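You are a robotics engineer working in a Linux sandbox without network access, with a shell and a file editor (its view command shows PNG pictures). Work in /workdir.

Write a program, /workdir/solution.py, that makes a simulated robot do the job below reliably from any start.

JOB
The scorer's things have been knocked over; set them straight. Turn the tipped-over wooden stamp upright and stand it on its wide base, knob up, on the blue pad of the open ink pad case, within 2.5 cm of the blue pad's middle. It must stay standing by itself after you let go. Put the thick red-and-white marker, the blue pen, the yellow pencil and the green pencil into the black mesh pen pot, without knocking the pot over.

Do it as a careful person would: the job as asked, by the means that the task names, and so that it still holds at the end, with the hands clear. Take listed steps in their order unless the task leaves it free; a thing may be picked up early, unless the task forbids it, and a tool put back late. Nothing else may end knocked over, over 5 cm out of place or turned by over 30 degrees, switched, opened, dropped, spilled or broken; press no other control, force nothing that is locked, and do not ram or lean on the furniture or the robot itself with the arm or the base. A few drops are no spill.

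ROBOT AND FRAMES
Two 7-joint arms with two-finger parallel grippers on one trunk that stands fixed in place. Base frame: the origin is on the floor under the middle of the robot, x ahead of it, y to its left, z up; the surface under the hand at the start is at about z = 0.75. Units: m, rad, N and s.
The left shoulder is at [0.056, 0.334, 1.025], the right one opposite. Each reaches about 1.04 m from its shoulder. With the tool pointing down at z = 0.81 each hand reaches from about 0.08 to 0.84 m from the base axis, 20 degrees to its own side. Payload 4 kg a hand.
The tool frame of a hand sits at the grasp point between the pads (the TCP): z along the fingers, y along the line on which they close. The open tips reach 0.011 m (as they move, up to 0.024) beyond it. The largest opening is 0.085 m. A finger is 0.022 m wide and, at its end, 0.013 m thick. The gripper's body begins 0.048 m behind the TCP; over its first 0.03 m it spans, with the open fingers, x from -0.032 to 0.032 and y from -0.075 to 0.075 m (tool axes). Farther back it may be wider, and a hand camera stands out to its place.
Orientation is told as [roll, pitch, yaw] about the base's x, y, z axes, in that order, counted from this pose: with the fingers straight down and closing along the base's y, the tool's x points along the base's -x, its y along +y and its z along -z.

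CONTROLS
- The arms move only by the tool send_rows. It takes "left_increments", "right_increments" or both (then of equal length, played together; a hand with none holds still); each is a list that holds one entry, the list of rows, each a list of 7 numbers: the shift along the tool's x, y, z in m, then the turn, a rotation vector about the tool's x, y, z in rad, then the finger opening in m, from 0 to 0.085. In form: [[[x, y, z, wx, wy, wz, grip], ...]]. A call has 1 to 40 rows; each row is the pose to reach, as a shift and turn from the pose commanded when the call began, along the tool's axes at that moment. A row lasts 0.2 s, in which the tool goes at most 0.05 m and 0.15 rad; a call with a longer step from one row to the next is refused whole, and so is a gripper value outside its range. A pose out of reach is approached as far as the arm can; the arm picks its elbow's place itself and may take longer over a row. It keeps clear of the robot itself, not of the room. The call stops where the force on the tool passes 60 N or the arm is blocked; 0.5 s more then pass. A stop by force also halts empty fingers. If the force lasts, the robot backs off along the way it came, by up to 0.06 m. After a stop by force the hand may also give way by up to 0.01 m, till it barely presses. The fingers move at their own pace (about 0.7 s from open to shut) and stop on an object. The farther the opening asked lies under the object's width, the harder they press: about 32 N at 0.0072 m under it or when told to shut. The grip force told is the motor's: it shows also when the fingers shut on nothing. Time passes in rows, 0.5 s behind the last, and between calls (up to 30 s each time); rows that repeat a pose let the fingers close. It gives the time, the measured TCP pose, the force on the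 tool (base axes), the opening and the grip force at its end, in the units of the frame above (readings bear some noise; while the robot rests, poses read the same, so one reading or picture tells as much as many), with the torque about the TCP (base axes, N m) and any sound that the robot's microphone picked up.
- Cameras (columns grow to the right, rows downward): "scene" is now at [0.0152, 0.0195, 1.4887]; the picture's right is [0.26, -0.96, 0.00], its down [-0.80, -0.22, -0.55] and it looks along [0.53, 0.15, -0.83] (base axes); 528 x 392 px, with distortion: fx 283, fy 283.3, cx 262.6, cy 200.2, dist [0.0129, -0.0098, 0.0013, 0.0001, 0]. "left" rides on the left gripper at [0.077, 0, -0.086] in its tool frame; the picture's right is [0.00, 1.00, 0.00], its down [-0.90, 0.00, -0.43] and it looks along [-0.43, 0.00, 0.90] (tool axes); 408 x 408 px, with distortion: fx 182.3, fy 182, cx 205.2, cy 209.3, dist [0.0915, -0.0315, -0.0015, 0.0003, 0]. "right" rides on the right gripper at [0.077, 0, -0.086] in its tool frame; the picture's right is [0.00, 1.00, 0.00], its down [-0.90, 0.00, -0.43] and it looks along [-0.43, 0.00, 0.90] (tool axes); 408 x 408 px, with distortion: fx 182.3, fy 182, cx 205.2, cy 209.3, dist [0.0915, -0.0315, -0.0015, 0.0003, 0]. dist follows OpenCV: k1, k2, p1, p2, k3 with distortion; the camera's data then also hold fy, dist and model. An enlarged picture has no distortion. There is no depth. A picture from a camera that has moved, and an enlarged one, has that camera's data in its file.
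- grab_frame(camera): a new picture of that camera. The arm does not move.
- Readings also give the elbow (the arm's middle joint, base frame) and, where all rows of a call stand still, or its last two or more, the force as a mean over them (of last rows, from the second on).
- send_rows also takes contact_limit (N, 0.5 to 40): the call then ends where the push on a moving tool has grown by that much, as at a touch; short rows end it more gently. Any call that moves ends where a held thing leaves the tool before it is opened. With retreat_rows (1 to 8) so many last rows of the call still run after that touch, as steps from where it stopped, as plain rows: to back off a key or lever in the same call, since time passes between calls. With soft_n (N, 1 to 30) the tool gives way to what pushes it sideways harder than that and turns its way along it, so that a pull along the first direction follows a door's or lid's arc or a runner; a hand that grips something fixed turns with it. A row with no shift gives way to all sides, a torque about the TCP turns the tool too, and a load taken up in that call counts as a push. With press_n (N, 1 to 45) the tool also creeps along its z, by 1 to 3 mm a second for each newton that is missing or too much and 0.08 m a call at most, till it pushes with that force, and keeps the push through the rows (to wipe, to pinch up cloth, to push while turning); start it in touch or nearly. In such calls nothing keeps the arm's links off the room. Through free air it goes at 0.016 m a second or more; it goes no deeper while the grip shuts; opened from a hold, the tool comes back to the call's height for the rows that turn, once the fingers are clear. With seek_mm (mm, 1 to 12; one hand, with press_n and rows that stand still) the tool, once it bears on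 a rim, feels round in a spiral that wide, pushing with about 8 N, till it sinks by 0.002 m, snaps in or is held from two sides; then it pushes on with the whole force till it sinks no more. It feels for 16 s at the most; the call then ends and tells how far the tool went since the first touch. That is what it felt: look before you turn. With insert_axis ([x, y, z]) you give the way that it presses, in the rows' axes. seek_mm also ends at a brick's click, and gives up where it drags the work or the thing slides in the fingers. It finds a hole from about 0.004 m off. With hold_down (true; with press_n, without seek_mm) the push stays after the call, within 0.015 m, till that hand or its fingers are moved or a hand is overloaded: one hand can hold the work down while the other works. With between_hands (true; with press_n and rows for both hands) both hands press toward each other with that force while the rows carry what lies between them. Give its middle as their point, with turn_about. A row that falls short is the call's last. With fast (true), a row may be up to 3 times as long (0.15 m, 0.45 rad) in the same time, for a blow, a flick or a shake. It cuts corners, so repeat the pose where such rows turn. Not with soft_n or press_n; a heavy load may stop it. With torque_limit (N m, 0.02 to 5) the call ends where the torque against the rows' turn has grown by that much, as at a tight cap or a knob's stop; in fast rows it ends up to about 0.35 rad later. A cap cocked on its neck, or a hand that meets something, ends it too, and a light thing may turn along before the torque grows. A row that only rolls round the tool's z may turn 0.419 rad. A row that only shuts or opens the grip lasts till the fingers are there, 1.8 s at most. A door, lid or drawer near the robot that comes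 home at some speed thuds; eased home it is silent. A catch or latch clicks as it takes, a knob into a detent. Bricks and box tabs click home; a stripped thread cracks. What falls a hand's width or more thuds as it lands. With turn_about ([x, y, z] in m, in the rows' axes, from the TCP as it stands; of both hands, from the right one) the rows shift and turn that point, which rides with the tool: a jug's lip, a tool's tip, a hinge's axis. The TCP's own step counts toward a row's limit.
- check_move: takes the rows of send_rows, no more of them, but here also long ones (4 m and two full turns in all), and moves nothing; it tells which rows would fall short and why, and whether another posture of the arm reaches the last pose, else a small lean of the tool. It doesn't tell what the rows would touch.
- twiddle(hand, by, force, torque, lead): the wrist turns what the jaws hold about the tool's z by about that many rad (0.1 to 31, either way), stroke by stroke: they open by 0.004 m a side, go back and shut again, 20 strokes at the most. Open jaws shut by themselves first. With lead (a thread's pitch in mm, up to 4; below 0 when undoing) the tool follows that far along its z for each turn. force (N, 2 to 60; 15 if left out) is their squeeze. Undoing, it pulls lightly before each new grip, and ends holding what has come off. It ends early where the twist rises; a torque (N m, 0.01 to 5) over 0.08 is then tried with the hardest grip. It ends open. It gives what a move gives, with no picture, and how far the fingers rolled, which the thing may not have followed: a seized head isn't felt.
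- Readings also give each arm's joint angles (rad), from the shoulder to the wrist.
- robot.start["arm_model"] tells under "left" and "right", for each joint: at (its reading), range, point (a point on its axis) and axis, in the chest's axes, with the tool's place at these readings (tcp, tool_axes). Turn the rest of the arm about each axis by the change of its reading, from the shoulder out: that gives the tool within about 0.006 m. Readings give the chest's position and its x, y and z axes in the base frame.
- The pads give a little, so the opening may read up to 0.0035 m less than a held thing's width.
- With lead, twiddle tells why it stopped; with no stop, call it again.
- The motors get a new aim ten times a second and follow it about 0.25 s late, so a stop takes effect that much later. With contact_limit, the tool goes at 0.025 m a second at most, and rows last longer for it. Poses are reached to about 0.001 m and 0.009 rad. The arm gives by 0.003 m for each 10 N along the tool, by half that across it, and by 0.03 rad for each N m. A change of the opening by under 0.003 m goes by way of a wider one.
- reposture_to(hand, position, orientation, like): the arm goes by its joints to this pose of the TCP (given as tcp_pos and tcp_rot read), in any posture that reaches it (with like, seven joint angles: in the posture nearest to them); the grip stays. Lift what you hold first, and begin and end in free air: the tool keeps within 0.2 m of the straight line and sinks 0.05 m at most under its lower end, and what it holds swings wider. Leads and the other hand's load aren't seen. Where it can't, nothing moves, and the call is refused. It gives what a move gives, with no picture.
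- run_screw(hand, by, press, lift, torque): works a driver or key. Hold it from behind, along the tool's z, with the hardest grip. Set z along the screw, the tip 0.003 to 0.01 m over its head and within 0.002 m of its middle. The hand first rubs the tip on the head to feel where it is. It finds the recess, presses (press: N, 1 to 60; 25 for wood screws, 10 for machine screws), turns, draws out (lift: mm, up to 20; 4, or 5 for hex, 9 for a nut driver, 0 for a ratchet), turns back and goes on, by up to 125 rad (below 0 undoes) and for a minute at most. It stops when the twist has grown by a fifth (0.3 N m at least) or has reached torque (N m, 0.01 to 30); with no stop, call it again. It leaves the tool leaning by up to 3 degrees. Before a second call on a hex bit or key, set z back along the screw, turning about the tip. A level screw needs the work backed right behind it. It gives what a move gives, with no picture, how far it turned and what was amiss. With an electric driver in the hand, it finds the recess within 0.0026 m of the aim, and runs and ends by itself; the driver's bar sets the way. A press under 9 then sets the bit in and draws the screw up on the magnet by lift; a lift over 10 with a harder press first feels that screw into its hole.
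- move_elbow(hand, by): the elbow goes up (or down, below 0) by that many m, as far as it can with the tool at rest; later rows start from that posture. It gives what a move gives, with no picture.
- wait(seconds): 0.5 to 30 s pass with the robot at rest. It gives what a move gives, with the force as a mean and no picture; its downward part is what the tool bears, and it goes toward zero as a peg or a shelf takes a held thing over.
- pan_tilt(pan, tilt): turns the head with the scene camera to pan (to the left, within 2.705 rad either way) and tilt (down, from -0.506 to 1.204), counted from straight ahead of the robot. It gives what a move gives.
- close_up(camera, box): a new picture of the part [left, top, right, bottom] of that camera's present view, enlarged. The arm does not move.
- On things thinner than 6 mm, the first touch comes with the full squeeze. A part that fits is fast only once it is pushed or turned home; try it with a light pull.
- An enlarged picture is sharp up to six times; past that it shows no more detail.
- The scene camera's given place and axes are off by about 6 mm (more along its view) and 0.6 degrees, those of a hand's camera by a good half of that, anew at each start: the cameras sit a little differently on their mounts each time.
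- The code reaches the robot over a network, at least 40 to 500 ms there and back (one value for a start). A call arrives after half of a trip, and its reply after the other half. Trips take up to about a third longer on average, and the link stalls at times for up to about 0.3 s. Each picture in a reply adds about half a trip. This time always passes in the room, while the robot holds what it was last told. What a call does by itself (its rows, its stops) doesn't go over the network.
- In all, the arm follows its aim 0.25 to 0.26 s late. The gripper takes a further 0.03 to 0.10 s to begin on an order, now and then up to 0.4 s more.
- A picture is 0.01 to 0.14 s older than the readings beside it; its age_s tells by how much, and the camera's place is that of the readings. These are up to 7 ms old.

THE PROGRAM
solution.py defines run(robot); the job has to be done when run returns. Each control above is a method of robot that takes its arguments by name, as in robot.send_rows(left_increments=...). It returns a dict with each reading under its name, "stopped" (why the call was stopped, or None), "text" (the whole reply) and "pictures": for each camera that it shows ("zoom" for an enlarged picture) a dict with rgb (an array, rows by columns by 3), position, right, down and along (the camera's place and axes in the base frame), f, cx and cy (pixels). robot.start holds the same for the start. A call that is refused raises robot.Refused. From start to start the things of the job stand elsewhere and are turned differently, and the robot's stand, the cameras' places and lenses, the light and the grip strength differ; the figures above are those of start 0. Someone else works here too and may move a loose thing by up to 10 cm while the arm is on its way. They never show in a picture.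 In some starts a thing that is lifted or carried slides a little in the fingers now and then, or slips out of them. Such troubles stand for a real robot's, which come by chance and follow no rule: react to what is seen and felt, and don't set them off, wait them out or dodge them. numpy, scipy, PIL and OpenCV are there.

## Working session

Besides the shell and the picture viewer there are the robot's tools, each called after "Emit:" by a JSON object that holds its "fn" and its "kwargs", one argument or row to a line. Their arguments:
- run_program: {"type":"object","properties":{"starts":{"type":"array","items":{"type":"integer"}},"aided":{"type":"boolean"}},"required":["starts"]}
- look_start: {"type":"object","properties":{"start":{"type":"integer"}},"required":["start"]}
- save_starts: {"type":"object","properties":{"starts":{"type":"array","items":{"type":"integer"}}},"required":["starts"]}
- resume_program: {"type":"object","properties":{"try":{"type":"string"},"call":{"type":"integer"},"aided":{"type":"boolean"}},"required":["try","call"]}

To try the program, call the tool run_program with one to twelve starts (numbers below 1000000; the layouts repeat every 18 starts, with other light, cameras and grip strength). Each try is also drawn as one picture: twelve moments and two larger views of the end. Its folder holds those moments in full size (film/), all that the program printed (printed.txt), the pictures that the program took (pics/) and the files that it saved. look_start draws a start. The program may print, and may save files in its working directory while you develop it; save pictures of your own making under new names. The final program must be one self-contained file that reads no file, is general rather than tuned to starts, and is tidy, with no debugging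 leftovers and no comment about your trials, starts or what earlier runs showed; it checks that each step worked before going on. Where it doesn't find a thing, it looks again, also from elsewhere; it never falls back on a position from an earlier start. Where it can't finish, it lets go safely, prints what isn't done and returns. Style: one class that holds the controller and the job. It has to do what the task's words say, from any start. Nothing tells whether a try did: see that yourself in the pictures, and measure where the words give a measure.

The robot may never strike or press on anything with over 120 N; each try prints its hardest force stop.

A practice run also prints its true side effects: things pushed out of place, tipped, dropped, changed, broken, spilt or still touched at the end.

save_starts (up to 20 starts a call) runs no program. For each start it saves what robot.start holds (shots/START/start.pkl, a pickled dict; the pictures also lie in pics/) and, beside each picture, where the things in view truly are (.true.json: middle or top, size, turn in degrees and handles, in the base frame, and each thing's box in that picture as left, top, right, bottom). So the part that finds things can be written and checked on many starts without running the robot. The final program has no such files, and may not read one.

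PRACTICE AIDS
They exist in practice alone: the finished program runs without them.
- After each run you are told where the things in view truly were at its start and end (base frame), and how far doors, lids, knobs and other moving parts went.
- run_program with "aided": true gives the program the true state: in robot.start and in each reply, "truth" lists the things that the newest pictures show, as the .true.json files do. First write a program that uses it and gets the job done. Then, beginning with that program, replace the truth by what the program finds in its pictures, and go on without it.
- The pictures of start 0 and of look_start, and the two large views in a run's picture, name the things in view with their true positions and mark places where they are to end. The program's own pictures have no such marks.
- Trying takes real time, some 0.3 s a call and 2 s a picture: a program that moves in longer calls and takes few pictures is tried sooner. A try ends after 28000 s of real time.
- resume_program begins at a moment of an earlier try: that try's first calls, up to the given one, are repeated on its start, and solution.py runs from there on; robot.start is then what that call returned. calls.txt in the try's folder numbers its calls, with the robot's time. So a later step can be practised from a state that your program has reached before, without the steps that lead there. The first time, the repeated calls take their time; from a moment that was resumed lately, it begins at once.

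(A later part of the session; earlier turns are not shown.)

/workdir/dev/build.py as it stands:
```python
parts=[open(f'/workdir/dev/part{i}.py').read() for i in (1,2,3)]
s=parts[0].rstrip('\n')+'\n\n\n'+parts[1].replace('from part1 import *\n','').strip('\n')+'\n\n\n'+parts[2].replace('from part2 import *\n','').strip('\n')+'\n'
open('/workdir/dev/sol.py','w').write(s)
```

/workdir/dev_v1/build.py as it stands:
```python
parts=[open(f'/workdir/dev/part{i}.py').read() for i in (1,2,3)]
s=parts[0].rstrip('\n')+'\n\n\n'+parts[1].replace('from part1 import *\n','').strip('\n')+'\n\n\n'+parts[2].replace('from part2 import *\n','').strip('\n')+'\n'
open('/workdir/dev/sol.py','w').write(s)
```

View /workdir/dev/m.png

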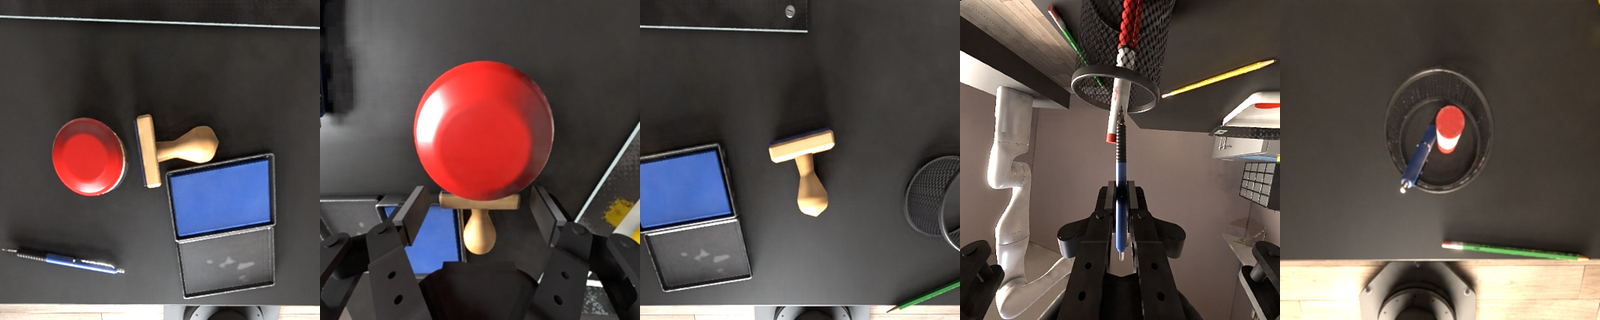

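```bash
cd /workdir; python3 dev/build.py; wc -l dev/sol.py; sed -n 1,420p dev/sol.py
```

```text
1213 dev/sol.py
"""Stands the stamp on its ink pad, then puts the marker, the pen and the pencils into the pot.

Poses are 4 x 4 matrices in the base frame; the helpers take whole stacks of them. A pen's
frame has its origin in the middle and z along it. The stamp's lies in the middle of its
sole, with z toward the knob and x along the block. The pad's lies in the middle of the blue,
with y toward the lid, and the pot's in the middle of its foot.
"""
from types import SimpleNamespace

import cv2
import numpy as np
from scipy import ndimage
from scipy.spatial import distance
from scipy.spatial.transform import Rotation, Slerp

# The robot.
SIDE = {"left": 1, "right": -1}
OTHER = {"left": "right", "right": "left"}
SHOULDER = np.array([0.056, 0.334, 1.025])
UPPER_ARM, FOREARM, WRIST = 0.42, 0.314, 0.3095
ELBOW_UP = [0.0, 0.3, 0.0, 1.4, 0.0, 1.5, 0.0]
TOOL_DOWN = np.diag([-1.0, 1.0, -1.0])
CAMERA = np.array([0.077, 0.0, -0.086])
PINCH = np.array([0.0, 0.0, 0.015])  # where the finger tips hold a thing
WIDE_OPEN = 0.085

# The things, with their sizes in m.
AHEAD, LEFT, UP = np.eye(3)
DESK = 0.75
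STAMP, PAD, POT = "stamp", "ink pad", "pen pot"
POT_RADIUS, POT_HEIGHT = 0.04, 0.098
PAD_HALF, CASE_HALF, CASE_HEIGHT = (0.048, 0.029), (0.055, 0.036), 0.016
BLOCK_HALF, BLOCK_HEIGHT, KNOB = (0.031, 0.016), 0.017, 0.061
HANDLE = np.array([[0.017, 0.034, 0.046, 0.056, 0.061, 0.066, 0.071, 0.075, 0.078],
                   [0.009, 0.0076, 0.0125, 0.016, 0.0167, 0.016, 0.0125, 0.007, 0.001]])
# Half length, radius, and the coloured stretches (from, to, colour), the telling one first.
PENS = {
    "marker": (0.0675, 0.009, [(0.02, 0.0675, "red"), (-0.061, 0.02, "white"),
                               (-0.0675, -0.061, "red")]),
    "blue pen": (0.071, 0.005, [(-0.064, 0.02, "blue"), (0.053, 0.068, "bright")]),
    "yellow pencil": (0.086, 0.004, [(-0.063, 0.07, "yellow"), (-0.086, -0.063, "bright"),
                                     (0.07, 0.08, "bright")]),
    "green pencil": (0.086, 0.004, [(-0.063, 0.07, "green"), (-0.086, -0.063, "bright"),
                                    (0.07, 0.08, "bright")]),
}
GOAL = {STAMP: PAD, **dict.fromkeys(PENS, POT)}
# The least share of its outline that a picture has to show of a thing.
LEAST_MATCH = {STAMP: 0.55, PAD: 0.35, POT: 0.4, "marker": 0.65, "blue pen": 0.7,
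               "yellow pencil": 0.55, "green pencil": 0.5}
COLOURS = ["red", "wood", "yellow", "green", "blue", "white", "bright", "line"]
SIGHTS = 18  # lines of sight to half a turn, for which the outlines are kept

# The map of heights over the desk: its corner, cell size and number of cells.
MAP_CORNER, CELL, MAP_SIZE = np.array([0.1, -0.96]), 0.004, (210, 500)
CLUTTER_HEIGHT = 0.06
# How far behind the desk's front edge dark things, and tall things, may stand.
CLEAR_DEPTH, FREE_DEPTH = 0.3, 0.39

# Where the two cameras look from, as (x, left camera's y, right camera's y).
STATIONS = [(0.47, 0.42, -0.2), (0.42, 0.62, -0.45), (0.52, 0.25, -0.05), (0.4, 0.1, -0.65)]
SLANT = 0.13  # how far the second close view of a thing is from the first
# Shift and turn for each row.
FREE, LOADED, CAREFUL = (0.045, 0.12), (0.022, 0.1), (0.004, 0.03)
ROUNDS, TRIES = 2, 7


# ---------------------------------------------------------------- geometry

def unit(v):
    return v / (np.linalg.norm(v, axis=-1, keepdims=True) + 1e-12)


def dot(a, b):
    return np.sum(a * b, axis=-1)


def ramp(x, zero, one):
    return np.clip((x - zero) / (one - zero), 0, 1)


def heading(angle):
    return np.stack([np.cos(angle), np.sin(angle), np.zeros_like(angle)], axis=-1)


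def grid(*axes):
    """All combinations of the given values, one to a row."""
    return np.stack(np.meshgrid(*axes, indexing="ij"), axis=-1).reshape(-1, len(axes))


def turn(vectors):
    vectors = np.asarray(vectors, float)
    matrices = Rotation.from_rotvec(vectors.reshape(-1, 3)).as_matrix()
    return matrices.reshape(vectors.shape[:-1] + (3, 3))


def frame(origin, z, x):
    """The pose with this origin and z axis whose x axis is nearest to x."""
    origin, z, x = np.broadcast_arrays(origin, unit(z), x)
    x = unit(x - dot(x, z)[..., None] * z)
    pose = np.zeros(z.shape[:-1] + (4, 4))
    pose[..., :3, :] = np.stack([x, np.cross(z, x), z, origin], axis=-1)
    pose[..., 3, 3] = 1
    return pose


def shifted(pose, by):
    step = np.zeros(np.shape(by)[:-1] + (4, 4))
    step[..., :3, 3] = by
    return pose + step


def nudged(pose, steps):
    """The pose shifted by steps[..., :3] and turned in place by steps[..., 3:]."""
    moved = shifted(pose, steps[..., :3])
    moved[..., :3, :3] = turn(steps[..., 3:]) @ pose[..., :3, :3]
    return moved


def placed(pose, points):
    return points @ np.swapaxes(pose[..., :3, :3], -1, -2) + pose[..., None, :3, 3]


def rotation_between(a, b):
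    """The rotation vector that takes pose a's axes to pose b's, in a's axes."""
    return Rotation.from_matrix(np.swapaxes(a[..., :3, :3], -1, -2) @ b[..., :3, :3]).as_rotvec()


def blend(start, end, shares, laps):
    """Axes between two poses: z swings the short way and rolls, with extra laps if asked."""
    axis = np.cross(start[:3, 2], end[:3, 2])
    swing = unit(axis) * np.arctan2(np.linalg.norm(axis), start[:3, 2] @ end[:3, 2])
    roll = rotation_between(turn(swing) @ start[:3, :3], end)[2] + 2 * np.pi * laps
    shares = shares[..., None]
    return turn(shares * swing) @ start[:3, :3] @ turn(shares * roll[..., None] * UP)


def subdivide(knots, pace):
    """Evenly timed poses along the knots, eased at both ends, within the pace of a row."""
    effort = np.maximum(np.linalg.norm(np.diff(knots[:, :3, 3], axis=0), axis=1) / pace[0],
                        np.linalg.norm(rotation_between(knots[:-1], knots[1:]), axis=1) / pace[1])
    clock = np.r_[0, np.cumsum(effort + 1e-6)]
    speeds = np.r_[0.4, 0.8, np.ones(max(int(np.ceil(clock[-1] - 2.4)), 0)), 0.8, 0.4, 0]
    times = np.minimum(np.cumsum(speeds) / speeds.sum(), 1) * clock[-1]
    poses = np.tile(np.eye(4), (len(times), 1, 1))
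    poses[:, :3, :3] = Slerp(clock, Rotation.from_matrix(knots[:, :3, :3]))(times).as_matrix()
    poses[:, :3, 3] = np.column_stack([np.interp(times, clock, v) for v in knots[:, :3, 3].T])
    return poses


def maximise(score, spread, rng, rounds=14, size=120):
    """Cross-entropy search round zero. Gives the best parameters and their score."""
    mean, cover = np.zeros(len(spread)), np.eye(len(spread))
    for _ in range(rounds):
        tries = mean + rng.standard_normal((size, len(spread))) @ np.linalg.cholesky(cover).T
        best = tries[np.argsort(-score(tries * spread))[:size // 8]]
        cover = 0.3 * cover + 0.7 * (best - mean).T @ (best - mean) / len(best)
        mean = best.mean(axis=0)
    return mean * spread, score(mean[None] * spread)[0]


# ---------------------------------------------------------------- shapes

def lathe(heights, radii, count=12):
    """Rings of points on a body that is round about z."""
    heights, radii = (v[:, None, None] for v in np.broadcast_arrays(heights, radii))
    return heading(np.arange(count) * 2 * np.pi / count) * radii + heights * UP


def rectangle(half, count):
    """Points and normals round a level rectangle."""
    normals = np.repeat([AHEAD, LEFT, -AHEAD, -LEFT], count, axis=0)
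    along = np.tile(np.linspace(-0.85, 0.85, count), 4)[:, None]
    return (normals + along * np.cross(UP, normals)) * [*half, 0], normals


def box(low, high, pitch):
    """Points on the faces of a box."""
    points = grid(*(np.linspace(a, b, int((b - a) / pitch) + 2) for a, b in zip(low, high)))
    return points[np.any((points == low) | (points == high), axis=1)]


def across(vectors, sight):
    """The directions of the vectors as seen along the line of sight."""
    return unit(vectors - dot(vectors, sight)[..., None] * sight)


def marks_at(points, normals, colour, inset, outset=0.0025):
    """Marks on a thing's outline: a point inside, one outside, and the colour inside."""
    return np.c_[points - inset * normals, points + outset * normals,
                 np.full(len(points), COLOURS.index(colour))]


def make_shape(outline, colour, key, body, rest):
    """A thing's marks for every line of sight, its telling colour and a point that has it,
    points on its surface, and the height of its origin when it lies on the desk."""
    tilt, bearing = ((grid(np.arange(SIGHTS), np.arange(2 * SIGHTS)) + 0.5) * np.pi / SIGHTS).T
    sights = heading(bearing) * np.sin(tilt)[:, None] + np.cos(tilt)[:, None] * UP
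    marks = np.array([outline(sight) for sight in sights]).reshape(SIGHTS, 2 * SIGHTS, -1, 7)
    return SimpleNamespace(marks=marks[..., :6], colours=marks[0, 0, :, 6].astype(int),
                           colour=colour, key=key, body=body.reshape(-1, 3), rest=rest)


def pen_shape(half, radius, stretches):
    def outline(sight):
        side, ahead, marks = unit(np.cross(UP, sight)), across(UP, sight), []
        near = -0.7 * radius * unit(sight * [1, 1, 0])
        for start, end, colour in stretches:
            heights = np.linspace(start + 0.003, end - 0.003, int((end - start) / 0.012) + 2)
            marks += [marks_at(heights[:, None] * UP + way * radius * side, way * side, colour,
                               min(radius, 0.004)) for way in (1, -1)]
            for tip, way in ((start, -1), (end, 1)):
                faces_us = tip * way == half and way * sight[2] < 0
                if colour != "bright" or tip * way > half - 0.008:
                    point = tip * UP + (-near if faces_us else near)
                    marks += [marks_at(point[None], way * ahead, colour, gap, gap)
                              for gap in (0.002, 0.004)]
        return np.vstack(marks)

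    start, end, colour = stretches[0]
    return make_shape(outline, colour, (start + end) / 2 * UP,
                      lathe(np.linspace(-half, half, 25), radius), radius)


def stamp_shape():
    heights = np.linspace(HANDLE[0, 0], HANDLE[0, -1], 21)
    rings = lathe(heights, np.interp(heights, *HANDLE), 24)
    block = box(np.r_[np.negative(BLOCK_HALF), 0.003], np.r_[BLOCK_HALF, BLOCK_HEIGHT], 0.004)
    parts = [block, *np.concatenate([rings[:-1], rings[1:]], axis=1)]
    wood = np.vstack([block, *rings])

    def outline(sight):
        axes = frame(0 * UP, sight, UP)[:3, :2]
        shadow = np.zeros((400, 400), np.uint8)  # in pixels of 0.5 mm
        for part in parts:
            corners = np.rint(part @ axes * 2000 + 200).astype(np.int32)
            cv2.fillConvexPoly(shadow, cv2.convexHull(corners), 1)
        border = cv2.findContours(shadow, cv2.RETR_EXTERNAL, cv2.CHAIN_APPROX_NONE)[0][0][:, 0]
        border = (border - 200) / 2000 @ axes.T
        normals = unit(np.cross(sight, np.roll(border, -4, axis=0) - np.roll(border, 4, axis=0)))
        chosen = np.arange(64) * len(border) // 64
        nearest = distance.cdist(border[chosen] @ axes, wood @ axes).argmin(axis=1)
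        points = border[chosen] + (wood[nearest] @ sight)[:, None] * sight
        return marks_at(points, normals[chosen], "wood", 0.0025)

    body = np.vstack([*rings[:, ::2], block, block[block[:, 2] < 0.004] * [1, 1, 0]])
    return make_shape(outline, "wood", KNOB * UP, body, BLOCK_HALF[1])


def pad_shape():
    long, short = CASE_HALF
    rim, outward = rectangle(CASE_HALF, 6)
    lid = marks_at(rim + [0, 2 * short, -0.006], outward, "line", 0.001, 0.006)
    marks = np.vstack([marks_at(*rectangle(PAD_HALF, 12), "blue", 0.003, 0.003), lid[:18]])
    body = grid(np.linspace(-long, long, 38), np.linspace(-short, 3 * short, 49), [0.001])
    body[body[:, 1] > short + 0.004, 2] = -0.007
    return make_shape(lambda sight: marks, "blue", 0 * UP, body, CASE_HEIGHT - 0.001)


def pot_shape():
    rings = np.vstack([lathe([0.004], POT_RADIUS - 0.001, 24)[0],
                       lathe([POT_HEIGHT - 0.001], POT_RADIUS - 0.001, 72)[0]])

    def outline(sight):
        normals = unit(np.cross(np.cross(UP, rings), sight * np.sign(sight[2])))
        return marks_at(rings, normals, "line", 0, 0.007)

    top = grid(*[np.arange(-POT_RADIUS, POT_RADIUS, 0.003)] * 2, [POT_HEIGHT])
    return make_shape(outline, "line", 0 * UP, top[np.hypot(*top.T[:2]) <= POT_RADIUS], 0.0)


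SHAPES = {STAMP: stamp_shape(), PAD: pad_shape(), POT: pot_shape(),
          **{name: pen_shape(*pen) for name, pen in PENS.items()}}


# ---------------------------------------------------------------- pictures

def colour_maps(rgb):
    """For each of COLOURS, how strongly each pixel shows it."""
    smooth = cv2.GaussianBlur(rgb.astype(np.float32), (0, 0), 0.6)
    hue, saturation, value = np.moveaxis(cv2.cvtColor(smooth, cv2.COLOR_RGB2HSV), -1, 0)
    desk = np.percentile(value, 25)
    bright = ramp(value, 1.2 * desk + 8, 1.6 * desk + 25)
    white = ramp(saturation, 0.35, 0.22) * ramp(value, 1.3 * desk + 25, 1.3 * desk + 70)
    glint = white * ramp(value, 170, 210)

    def tint(middle, width, least, reach):
        near = ramp(np.abs((hue - middle + 180) % 360 - 180), width + 8, width)
        plain = near * ramp(saturation, least, least + 0.12) * ramp(value * saturation, 14, 28)
        return np.maximum(plain, np.minimum(glint, cv2.dilate(plain, np.ones((reach, reach)))))

    shade = np.log(smooth.mean(axis=2) + 12)
    ridge = cv2.GaussianBlur(shade, (0, 0), 0.6) - cv2.GaussianBlur(shade, (0, 0), 2.2)
    ridge *= 1 - 2 * (cv2.GaussianBlur(bright, (0, 0), 4) > 0.55)  # dark lines on light ground
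    grain = np.percentile(np.abs(ridge), 35)
    return np.stack([tint(0, 12, 0.35, 1), tint(31, 13, 0.16, 7) * bright, tint(49, 11, 0.25, 3),
                     tint(120, 40, 0.15, 3), tint(222, 20, 0.2, 3), white, bright,
                     ramp(ridge, grain, 3 * grain + 0.04)], axis=-1)


def looking(eye, way):
    """The tool pose that puts the hand's camera at the eye, the fingers pointing that way."""
    pose = frame(np.array(eye), np.array(way), AHEAD)
    return shifted(pose, -pose[:3, :3] @ CAMERA)


def make_view(picture, tool, mount):
    """A hand camera's picture; mount is the correction of the camera's place in the tool.

    A thing of which less than least_share is in the picture counts as partly missing.
    """
    axes = np.column_stack([picture["right"], picture["down"], picture["along"]])
    return SimpleNamespace(eye=picture["position"] + tool[:3, :3] @ mount, axes=axes,
                           focal=np.array([picture["f"], picture.get("fy", picture["f"])]),
                           centre=np.array([picture["cx"], picture["cy"]]),
                           bend=picture.get("dist", [0.0, 0.0])[:2],
                           maps=colour_maps(picture["rgb"]), least_share=0.85)


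def pixels(view, points):
    seen = (points - view.eye) @ view.axes
    flat = seen[..., :2] / np.maximum(seen[..., 2:], 1e-6)
    if any(view.bend):
        square = np.minimum(dot(flat, flat), 3.0)[..., None]
        flat = flat * (1 + square * (view.bend[0] + square * view.bend[1]))
    return view.centre + view.focal * flat


def sighted(view, points, level):
    """Where the lines of sight through the points meet this level."""
    rays = points - view.eye
    return view.eye + rays * (level - view.eye[2]) / rays[..., 2:]


def sample(view, points, colour):
    """The strength of a colour (by its number) at the points, and which are in the picture."""
    spot = np.rint(pixels(view, points))
    inside = np.clip(spot, 0, np.array(view.maps.shape[1::-1]) - 1)
    seen = (spot[..., 0] == inside[..., 0]) & (spot[..., 1] == inside[..., 1])
    inside = inside.astype(int)
    return view.maps[inside[..., 1], inside[..., 0], colour], seen


def outline_in(view, name, poses):
    """For each pose, the share of the thing's outline that is found, and that is in the picture."""
    shape = SHAPES[name]
    x, y, z = (unit(poses[:, None, :3, 3] - view.eye) @ poses[:, :3, :3])[:, 0].T
    tilt, bearing = np.floor(np.array([np.arccos(0.999 * z), np.arctan2(y, x)]) * SIGHTS / np.pi)
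    marks = shape.marks[tilt.astype(int), bearing.astype(int)]
    within, seen = sample(view, placed(poses, marks[..., :3]), shape.colours)
    beside, also_seen = sample(view, placed(poses, marks[..., 3:]), shape.colours)
    return np.mean([(within - beside) * (seen & also_seen), seen & also_seen], axis=2)


def match(name, poses, views):
    """For each pose, the share of the thing's outline that the views show there."""
    found, in_view = sum(outline_in(view, name, poses) for view in views)
    return found / np.maximum(in_view, views[0].least_share)


def camera_mount(picture, tool, opening, rng):
    """How far a hand camera sits from its given place, told by the light sides of the pads."""
    view = make_view(picture, tool, np.zeros(3))
    light = np.log(cv2.GaussianBlur(picture["rgb"].mean(axis=2), (0, 0), 0.7) + 10)
    rim, outward = rectangle((0.0029, 0.01775), 9)
    rim, outward = np.roll(rim, 1, axis=1), np.roll(outward, 1, axis=1)
    rim = np.vstack([rim + [0.011, side * (opening / 2 + 0.0045), -0.00845] for side in (1, -1)])
    outward = np.vstack([outward, outward])

    def contrast(mounts, reach):
        spots = (pixels(view, placed(tool, rim + way * reach * outward - mounts[:, None]))
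                 for way in (-1, 1))
        within, beside = (ndimage.map_coordinates(light, [s[..., 1], s[..., 0]], order=1)
                          for s in spots)
        return np.clip(within - beside, 0, None).mean(axis=1)

    tries = rng.normal(0, 0.004, (3000, 3))
    rough = tries[np.argmax(contrast(tries, 0.0012))]
    fine, score = maximise(lambda d: contrast(rough + d, 0.0006), np.full(3, 0.001), rng)
    return (rough + fine) * (score > 0.2)


def front_edge(views):
    """Where the dark desk begins, seen against the lighter floor."""
    xs = np.arange(0.28, 0.52, 0.002)
    points = grid(xs, np.arange(-0.5, 0.7, 0.01), [DESK]).reshape(len(xs), -1, 3)
    step = 0
    for view in views:
        near, seen = sample(view, points - 0.004 * AHEAD, COLOURS.index("bright"))
        far, also_seen = sample(view, points + 0.004 * AHEAD, COLOURS.index("bright"))
        step = step + dot(near - far, seen & also_seen)
    return xs[np.argmax(step)]


def resting_poses(name):
    """The ways in which a thing can rest on the desk, at the origin."""
    ways, rest = heading(np.arange(48) * np.pi / 24), (DESK + SHAPES[name].rest) * UP
    if name == POT:
        return [frame(rest, UP, ways[:1])]
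    if name == PAD:
        return [frame(rest, UP, ways)]
    lying = frame(rest, ways, np.cross(ways, UP))
    if name == STAMP:
        return [lying, frame((DESK + 0.008) * UP, UP, ways[:24:2]),
                frame((DESK + 0.03) * UP, ways - 0.24 * UP, UP)]
    return [lying]


def ground(points, pad):
    """The height of the desk, or of the ink pad's case or lid, under the points."""
    if pad is None:
        return DESK
    x, y, _ = np.moveaxis(placed(np.linalg.inv(pad), points), -1, 0)
    long, short = CASE_HALF
    over = (np.abs(x) < long - 0.003) & (np.abs(y - short) < 2 * short - 0.003)
    return DESK + over * np.where(y < short, CASE_HEIGHT - 0.001, 0.006)


def evidence(name, poses, views, pad):
    """The match, but none for a blue pen seen on the ink, where the stamp leaves blue strips."""
    scores = match(name, poses, views)
```

```bash
cd /workdir; sed -n 420,820p dev/sol.py
```

```text
    scores = match(name, poses, views)
    if name != "blue pen" or pad is None:
        return scores
    keys = placed(poses, SHAPES[name].key[None])[:, 0]
    spots = placed(np.linalg.inv(pad), sighted(views[0], keys, pad[2, 3]))
    return scores * np.any(np.abs(spots[:, :2]) - PAD_HALF > 0.004, axis=1)


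def refine(name, pose, views, pad, rng):
    """The best fitting pose near the given one in which the thing is at rest, and its score."""
    body = SHAPES[name].body[::5]
    flat = name in (POT, PAD)
    side = unit(np.cross(pose[:3, 2], UP)) if abs(pose[2, 2]) < 0.9 else np.zeros(3)
    ways = np.array([[*pose[:3, 0 if flat else 2] * [1, 1, 0] * 0.004, 0, 0, 0],
                     [*AHEAD * 0.003, 0, 0, 0], [*LEFT * 0.003, 0, 0, 0],
                     [0, 0, 0, *UP * 0.06], [0, 0, 0, *side * 0.04]])

    def settled(amounts):
        poses = nudged(pose, amounts @ ways)
        if flat:
            return poses
        points = placed(poses, body)
        return shifted(poses, np.max(ground(points, pad) - points[..., 2], axis=1)[:, None] * UP)

    def score(amounts):
        poses = settled(amounts)
        return match(name, poses, views) - 20 * placed(poses, body.mean(axis=0)[None])[:, 0, 2]

    best = settled(maximise(score, np.ones(len(ways)), rng)[0][None])
    return best[0], evidence(name, best, views, pad)[0]


def search(name, views, area, pad, rng):
    """The best match for a thing in pictures from one place, and its score.

    area is (x from, x to, y from, y to); pad is the ink pad's pose, if known.
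    """
    shape = SHAPES[name]
    colour = COLOURS.index(shape.colour)
    spots = grid(np.arange(*area[:2], 0.003), np.arange(*area[2:], 0.003), [0.0])
    starts = []
    for poses in resting_poses(name):
        keys = placed(poses, shape.key[None])[:, 0]
        tints, seen = np.swapaxes([sample(view, spots + keys[0, 2] * UP, colour)
                                   for view in views], 0, 1)
        if name == POT:
            seeds = spots[seen.any(axis=0)]
        else:
            seeds = rng.permutation(spots[np.any(tints * seen > 0.5, axis=0)])[:400]
        if not len(seeds):
            continue
        tries = shifted(poses, seeds[:, None] - keys * [1, 1, 0]).reshape(-1, 4, 4)
        scores = np.concatenate([evidence(name, tries[i:i + 500], views, pad)
                                 for i in range(0, len(tries), 500)])
        for _ in range(3):
            best = tries[np.argmax(scores)]
            starts.append((scores.max(), best))
            apart = np.abs((tries - best)[:, :3] * [0.02, 0.02, 0.02, 1]).max(axis=(1, 2))
            scores[apart < 0.012] = -1
    starts.sort(key=lambda start: -start[0])
    return max((refine(name, pose, views, pad, rng) for _, pose in starts[:4]),
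               key=lambda fit: fit[1], default=(None, 0.0))


def search_in_pot(name, views, pot, rng):
    """The best match for a pen that leans in the pot, and its score."""
    half, radius, _ = PENS[name]
    room = POT_RADIUS - 0.002 - radius

    def leaning(values):
        foot_angle, foot_share, rim_angle, rim_share, lift, end = values.T
        foot = heading(foot_angle) * room * np.clip(foot_share, 0, 1)[:, None]
        foot[:, 2] = 0.004 + np.clip(lift, 0, 0.05)
        rim = heading(rim_angle) * room * np.clip(rim_share, 0, 1)[:, None] + POT_HEIGHT * UP
        axis = unit(rim - foot)
        return frame(pot[:3, 3] + foot + half * axis, axis * end[:, None], AHEAD)

    def score(values):
        poses = leaning(values)
        return match(name, poses, views) - 6 * poses[:, 2, 3]

    angles = np.arange(36) * np.pi / 18
    tries = grid(angles[::2], [0.3, 0.7, 1], angles, [0.3, 0.65, 1], [0], [-1, 1])
    scores = np.concatenate([score(part) for part in np.array_split(tries, 20)])
    fits = []
    for start in tries[np.argsort(-scores)[:12:3]]:
        step, found = maximise(lambda d, start=start: score(start + d),
                               np.array([0.25, 0.2, 0.1, 0.15, 0.005, 0]), rng)
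        fits.append((found, leaning((start + step)[None])))
    _, best = max(fits, key=lambda fit: fit[0])
    return best[0], match(name, best, views)[0]


def refine_held(name, held, tool, view, rng):
    """The pose in the tool of a thing that may have moved in the fingers.

    The camera lies in the plane in which things pivot, so a pen's pivoting shows as a slide.
    """
    axis = held[:3, 2]
    ways = np.array([[*axis * 0.005, 0, 0, 0],
                     np.r_[np.cross(PINCH, LEFT), LEFT] * 0.08 * (name == STAMP),
                     [*LEFT * 0.0015, 0, 0, 0], [0, 0, 0, *np.cross(axis, LEFT) * 0.02]])

    def score(amounts):
        poses = tool @ nudged(np.eye(4), amounts @ ways) @ held
        return match(name, poses, [view]) - 0.012 * np.abs(amounts).sum(axis=1)

    amounts, found = maximise(score, np.ones(len(ways)), rng)
    return nudged(np.eye(4), amounts[:2] @ ways[:2] * (found > 0.35)) @ held


# ---------------------------------------------------------------- room to move

CELLS = grid(*(corner + CELL * np.arange(count) for corner, count in zip(MAP_CORNER, MAP_SIZE)),
             [DESK]).reshape(*MAP_SIZE, 3)


def cells_under(points):
    index = np.rint((points[..., :2] - MAP_CORNER) / CELL).astype(int)
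    return np.clip(index[..., 0], 0, MAP_SIZE[0] - 1), np.clip(index[..., 1], 0, MAP_SIZE[1] - 1)


def disc(radius):
    return cv2.getStructuringElement(cv2.MORPH_ELLIPSE, (2 * round(radius / CELL) + 1,) * 2)


def clutter_in(view, poses, front):
    """The desk's cells that the view shows taken by things other than the job's, and all it shows.

    Coloured things count, and so do pale ones, except for the sheen that fades into the desk.
    """
    red, wood, yellow, green, blue, white, bright, _ = np.moveaxis(view.maps, -1, 0)
    pale = np.maximum(wood, white) > 0.3
    slope = ndimage.morphological_gradient(cv2.GaussianBlur(bright, (0, 0), 1), size=5)
    patches, count = ndimage.label(slope < 0.3)
    sheen = (patches > 0) & (ndimage.mean(pale, patches, range(count + 1))[patches] < 0.7)
    busy = np.uint8((np.max([red, yellow, green, blue], axis=0) > 0.3) | pale & ~sheen)
    for name, pose in poses.items():
        spots = pixels(view, placed(pose, SHAPES[name].body))
        if name != POT and np.abs(spots).max() < 2000:
            hull = cv2.convexHull(spots.astype(np.int32))
            cv2.fillConvexPoly(busy, hull, 0)
            cv2.polylines(busy, [hull], True, 0, 7)
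    points = CELLS + 0.6 * CLUTTER_HEIGHT * UP
    taken, seen = sample(SimpleNamespace(**{**vars(view), "maps": busy[..., None]}), points, 0)
    seen &= np.minimum(sighted(view, points, DESK), CELLS)[..., 0] > front + 0.02
    taken = cv2.morphologyEx(taken * seen, cv2.MORPH_OPEN, disc(0.004))
    return cv2.morphologyEx(taken, cv2.MORPH_CLOSE, disc(0.012)) > 0, seen


def reach_of_tips(opening):
    """How far the finger tips stand beyond the TCP; they advance as they shut."""
    return np.sqrt(0.0575 ** 2 - (0.037 - (WIDE_OPEN - opening) / 2) ** 2) - 0.033


def hand_points(opening, pitch):
    """Points on the fingers, the gripper, the wrist and the camera, in the tool frame."""
    tip, gap = reach_of_tips(opening), opening / 2
    finger = [box([-0.011, gap, tip - 0.04], [0.011, gap + 0.011, tip], pitch / 2),
              box([-0.013, gap, tip - 0.05], [0.013, gap + 0.022, tip - 0.03], pitch),
              box([-0.014, gap, tip - 0.07], [0.014, gap + 0.032, tip - 0.045], pitch),
              box([-0.02, 0, -0.1], [0.02, 0.064 + gap / 4, -0.052], pitch)]
    body = [box([-0.035, -0.04, -0.14], [0.035, 0.04, -0.055], pitch * 1.5),
            box([-0.045, -0.045, -0.35], [0.045, 0.045, -0.14], pitch * 2.5),
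            box([0.04, -0.022, -0.11], [0.098, 0.022, -0.068], pitch),
            box([0.03, -0.047, -0.17], [0.085, 0.047, -0.135], pitch * 1.5)]
    return np.vstack(finger + [points * [1, -1, 1] for points in finger] + body)


def depth_in(heights, points):
    """How far the deepest of the points lies under the map of heights."""
    return np.max(heights[cells_under(points)] - points[..., 2], axis=-1)


def crowding(room, poses, points):
    """The cost of having the points, carried by each pose, in or near other things."""
    points = placed(poses, points)
    tight, near, wide = (depth_in(heights, points) for heights in room)
    return (10 * ramp(tight, 0, 0.002) + 10 * ramp(tight, 0, 0.05)
            + 1.5 * ramp(near, -0.002, 0.01) + 0.4 * ramp(wide, -0.002, 0.02))


def strain(hand, paths, roll=None):
    """The cost of bringing the arm, elbow up, near its limits along each path of the tool.

    roll is the wrist's roll at the start of the path, if the arm is there already.
    """
    x, y, z, position = np.moveaxis(paths[..., :3, :], -1, 0)
    line = position - WRIST * z - SHOULDER * [1, SIDE[hand], 1]
    span, line = np.linalg.norm(line, axis=-1), unit(line)
    above = unit(UP - line * line[..., 2:])
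    cosine = np.clip((FOREARM ** 2 + span ** 2 - UPPER_ARM ** 2) / (2 * FOREARM * span), -1, 1)
    forearm = line * cosine[..., None] - above * np.sqrt(1 - cosine ** 2)[..., None]
    side = np.cross(above, line)
    bend = np.arccos(np.clip(dot(forearm, z), -1, 1))
    wring = np.arctan2(dot(z, side), dot(z, np.cross(side, forearm)))
    rolls = np.unwrap(np.arctan2(dot(forearm, y), dot(forearm, x)))
    if roll is not None:
        rolls += 2 * np.pi * np.round((roll - rolls[..., :1]) / (2 * np.pi))
    excess = [(span - 0.67) / 0.022, (0.34 - span) / 0.04, (bend - 1.8) / 0.1, (0.45 - bend) / 0.25,
              (np.abs(wring) - 2.0) / 0.6, (np.abs(rolls) - 2.65) / 0.2]
    return np.sum(np.maximum(excess, 0) ** 2, axis=0).max(axis=-1)


def grasp_options(name, pose, direct):
    """Tool poses in which to take a thing, the opening for each and a cost.

    The tool leans toward the end that is to be on top, and its camera faces the other end.
    With direct false, the grasps are those that serve to move the thing on the desk.
    """
    axis = pose[:3, 2]
    standing = axis[2] > 0.8
    overs = heading(np.arange(16) * np.pi / 8) if standing else [unit(UP - axis * axis[2])]
    # Top end, lean in degrees, place on the axis, depth of the tips, width, cost.
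    if name in PENS:
        half, radius, _ = PENS[name]
        leans = (20, 30, 36, 42) if direct else (0, 20, 35)
        places = half - np.array([0.025, 0.036, 0.048, 0.06] if direct else [0.02, 0.04, 0.06])
        holds = [(end, lean, end * place, (radius - 0.001 - 0.011 * np.sin(np.radians(lean)))
                  / np.cos(np.radians(lean)), 2 * radius,
                  abs(lean - 36 * direct) / 30 + 15 * abs(half - place - 0.036))
                 for end in (1, -1) for lean in leans for place in places]
    else:
        leans = (60, 75, 90) if standing else (30, 38, 46)
        holds = [(1, lean, KNOB, 0.008, 0.033, abs(lean - leans[1]) / 40) for lean in leans]
        if not direct and not standing:
            holds += [(end, lean * end, 0.01, depth, 2 * BLOCK_HALF[0], 0.5 - 40 * depth)
                      for end in (1, -1) for lean in (0, 12) for depth in (-0.008, 0.002)]
    options = []
    for over in overs:
        for end, lean, place, depth, width, cost in holds:
            cos, sin = np.cos(np.radians(lean)), np.sin(np.radians(lean))
            along = -cos * over - sin * end * axis
            origin = pose[:3, 3] + place * axis + (depth - reach_of_tips(width)) * along
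            grasp = frame(origin, along, sin * over - cos * end * axis)
            options += [(grasp, min(width + gap, WIDE_OPEN), cost + extra)
                        for gap, extra in ((0.022, 0), (0.012, 0.6))]
    return options


# ---------------------------------------------------------------- the job

class DeskTidier:
    """Controls the robot and does the job."""

    def __init__(self, robot):
        self.robot = robot
        self.reply = robot.start
        self.rng = np.random.default_rng(0)
        self.aim = {hand: self.measured(hand) for hand in SIDE}
        self.opening = {hand: WIDE_OPEN for hand in SIDE}
        self.mount = {hand: camera_mount(robot.start["pictures"][hand], self.aim[hand],
                                         self.width(hand), self.rng) for hand in SIDE}
        self.poses = {}  # where each thing was last seen
        self.potted = set()
        self.misses = []  # tool poses in which a grasp has failed
        self.front = None  # x of the desk's front edge
        self.clutter = np.zeros(MAP_SIZE, bool)  # the cells that are taken now
        self.suspect = np.zeros(MAP_SIZE, bool)  # and those that were in any picture
        self.station = 0

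    # ------------------------------------------------------------ moving

    def call(self, control, **arguments):
        """Runs one of the robot's controls. Tells whether it was neither refused nor stopped."""
        try:
            self.reply = control(**arguments)
        except self.robot.Refused:
            return False
        return not self.reply["stopped"]

    def measured(self, hand):
        pose = shifted(np.eye(4), self.reply[f"{hand}_tcp_pos"])
        axes = Rotation.from_euler("xyz", self.reply[f"{hand}_tcp_rot"]).as_matrix()
        pose[:3, :3] = axes @ TOOL_DOWN
        return pose

    def width(self, hand):
        return self.reply[f"{hand}_grip_width"]

    def rows(self, hand, poses):
        """The poses as rows, with rotation vectors that run on smoothly past half a turn."""
        steps = np.linalg.inv(self.aim[hand]) @ np.array(poses)
        turns = rotation_between(np.eye(4), steps)
        for last, this in zip(turns, turns[1:]):
            other_way = this - 2 * np.pi * unit(this)
            if np.linalg.norm(other_way - last) < np.linalg.norm(this - last):
                this[:] = other_way
        return np.c_[steps[:, :3, 3], turns, np.full(len(steps), self.opening[hand])]

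    def send(self, hand, rows, **limits):
        return self.call(self.robot.send_rows, **{f"{hand}_increments": [rows.tolist()]}, **limits)

    def reachable(self, hand, knots):
        rows = self.rows(hand, knots)
        try:
            reply = self.robot.check_move(**{f"{hand}_increments": [rows.tolist()]})
        except self.robot.Refused:
            return False
        return "every row is in reach" in reply["text"]

    def follow(self, hand, knots, pace, **limits):
        """Moves the tool through the knots. Tells whether it got to the last one."""
        poses = subdivide(np.array([self.aim[hand], *knots]), pace)
        while len(poses):
            rows = self.rows(hand, poses[:40])
            rows = rows[np.maximum.accumulate(np.linalg.norm(rows[:, 3:6], axis=1)) < 2]
            finished = self.send(hand, rows, **limits)
            aim, now, poses = poses[len(rows) - 1], self.measured(hand), poses[len(rows):]
            if (not finished or np.linalg.norm((now - aim)[:3, 3]) > 0.012
                    or np.linalg.norm(rotation_between(now, aim)) > 0.06):
                self.aim[hand] = now
                return False
            self.aim[hand] = aim
        return True

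    def shift(self, hand, by, pace=LOADED, **limits):
        return self.follow(hand, [shifted(self.aim[hand], by)], pace, **limits)

    def settle(self, hand):
        """Readies the arm to go down: at rest, the elbow well over the desk, the aim measured."""
        if self.reply[f"{hand}_elbow"][2] < DESK + 0.3:
            self.call(self.robot.move_elbow, hand=hand, by=0.15)
        self.call(self.robot.wait, seconds=0.5)
        self.aim[hand] = self.measured(hand)

    def set_fingers(self, hand, opening):
        self.opening[hand] = opening
        self.send(hand, self.rows(hand, [self.aim[hand]]))

    def reposture(self, hand, pose):
        """Goes to a pose high over the desk, in the posture with the elbow up."""
        angles = Rotation.from_matrix(pose[:3, :3] @ TOOL_DOWN).as_euler("xyz")
        finished = self.call(self.robot.reposture_to, hand=hand, position=pose[:3, 3].tolist(),
                             orientation=angles.tolist(), like=ELBOW_UP)
        self.aim[hand] = self.measured(hand)
        return finished

    def room(self, without=None):
        """Maps of the heights on the desk, widened by a tight, a near and a wide margin.

        The wide one, which routes keep clear of, also holds whatever may be there.
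        """
        depth = CELLS[..., 0] - self.front
        heights = np.where(self.clutter, DESK + CLUTTER_HEIGHT, DESK - 0.004)
        for name, pose in self.poses.items():
            if name != without:
                points = placed(pose, SHAPES[name].body)
                np.maximum.at(heights, cells_under(points), points[:, 2])
        heights[depth > FREE_DEPTH] = DESK + 0.6
        wary = np.maximum(heights, (self.suspect | (depth > CLEAR_DEPTH)) * (DESK + CLUTTER_HEIGHT))
        return [cv2.dilate(levels, disc(margin))
                for levels, margin in ((heights, 0.004), (heights, 0.012), (wary, 0.028))]

    def route(self, hand, start, end, room, load=None):
        """The best way from start to end, as knots, and its cost.

        load holds the points of a carried thing in the tool frame. It is kept low and away
        from the desk's edge, so that it comes to no harm if it is lost.
        """
        loaded = load is not None
        if loaded:
            body, middle = np.vstack([hand_points(0.05, 0.035), load[::4]]), load.mean(axis=0)
            count, delays, bows = 24, [0, 0.4, 0.7], [-0.12, -0.06, 0, 0.06, 0.12]
        else:
            body, middle = hand_points(WIDE_OPEN, 0.035), np.zeros(3)
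            count, delays, bows = 10, [0], [-0.1, 0]
        times = np.linspace(0, 1, count)
        laps, delay, bow = grid([-1, 0, 1], delays, bows).T[..., None]
        paths = np.tile(np.eye(4), (len(laps), count, 1, 1))
        paths[..., :3, :3] = blend(start, end, ramp(times, delay, 1), laps)
        first, last = placed(start, middle[None]), placed(end, middle[None])
        bulge = bow * np.sin(np.pi * times) ** 0.7
        centres = first + times[:, None] * (last - first) + bulge[..., None] * AHEAD
        paths[..., :3, 3] = centres - paths[..., :3, :3] @ middle
        level = paths[..., 2, 3]
        lowest = level + depth_in(room[2], placed(paths, body)) + (0.02 if loaded else 0.05)
        lowest = ndimage.maximum_filter1d(lowest, 3, mode="nearest")
        lowest[:, [0, -1]] = np.maximum(lowest, level)[:, [0, -1]]
        slopes = lowest[:, None] - 0.025 * np.abs(np.arange(count)[:, None] - np.arange(count))
        paths[..., 2, 3] = slopes.max(axis=2) if loaded else np.maximum(lowest, level)

        at_start = np.allclose(start, self.aim[hand], atol=0.003)
        roll = -SIDE[hand] * self.reply[f"{hand}_joint angles"][6] if at_start else None
        turns = rotation_between(paths[:, :-1].reshape(-1, 4, 4), paths[:, 1:].reshape(-1, 4, 4))
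        turns = np.linalg.norm(turns, axis=1).reshape(len(paths), -1)
        steps = np.linalg.norm(np.diff(paths[..., :3, 3], axis=1), axis=2)
        seconds = 0.2 * np.maximum(steps / LOADED[0], turns / LOADED[1])
        risk = 0.05 + 10 * ramp(turns, 0.5, 1.5)
        if loaded:
            x, _, z = np.moveaxis(placed(paths[:, 1:], middle[None])[:, :, 0], -1, 0)
            risk = risk + (z - DESK) * (0.6 + 2 * ramp(x - self.front, 0.16, 0.02))
        costs = strain(hand, paths, roll) + dot(seconds, risk)
        return paths[np.argmin(costs)], costs.min()

    def travel(self, hand, pose):
        """Takes the empty hand to a pose high over the desk."""
        if np.allclose(pose, self.aim[hand], atol=0.003):
            return True
        self.opening[hand] = WIDE_OPEN
        knots, _ = self.route(hand, self.aim[hand], pose, self.room())
```

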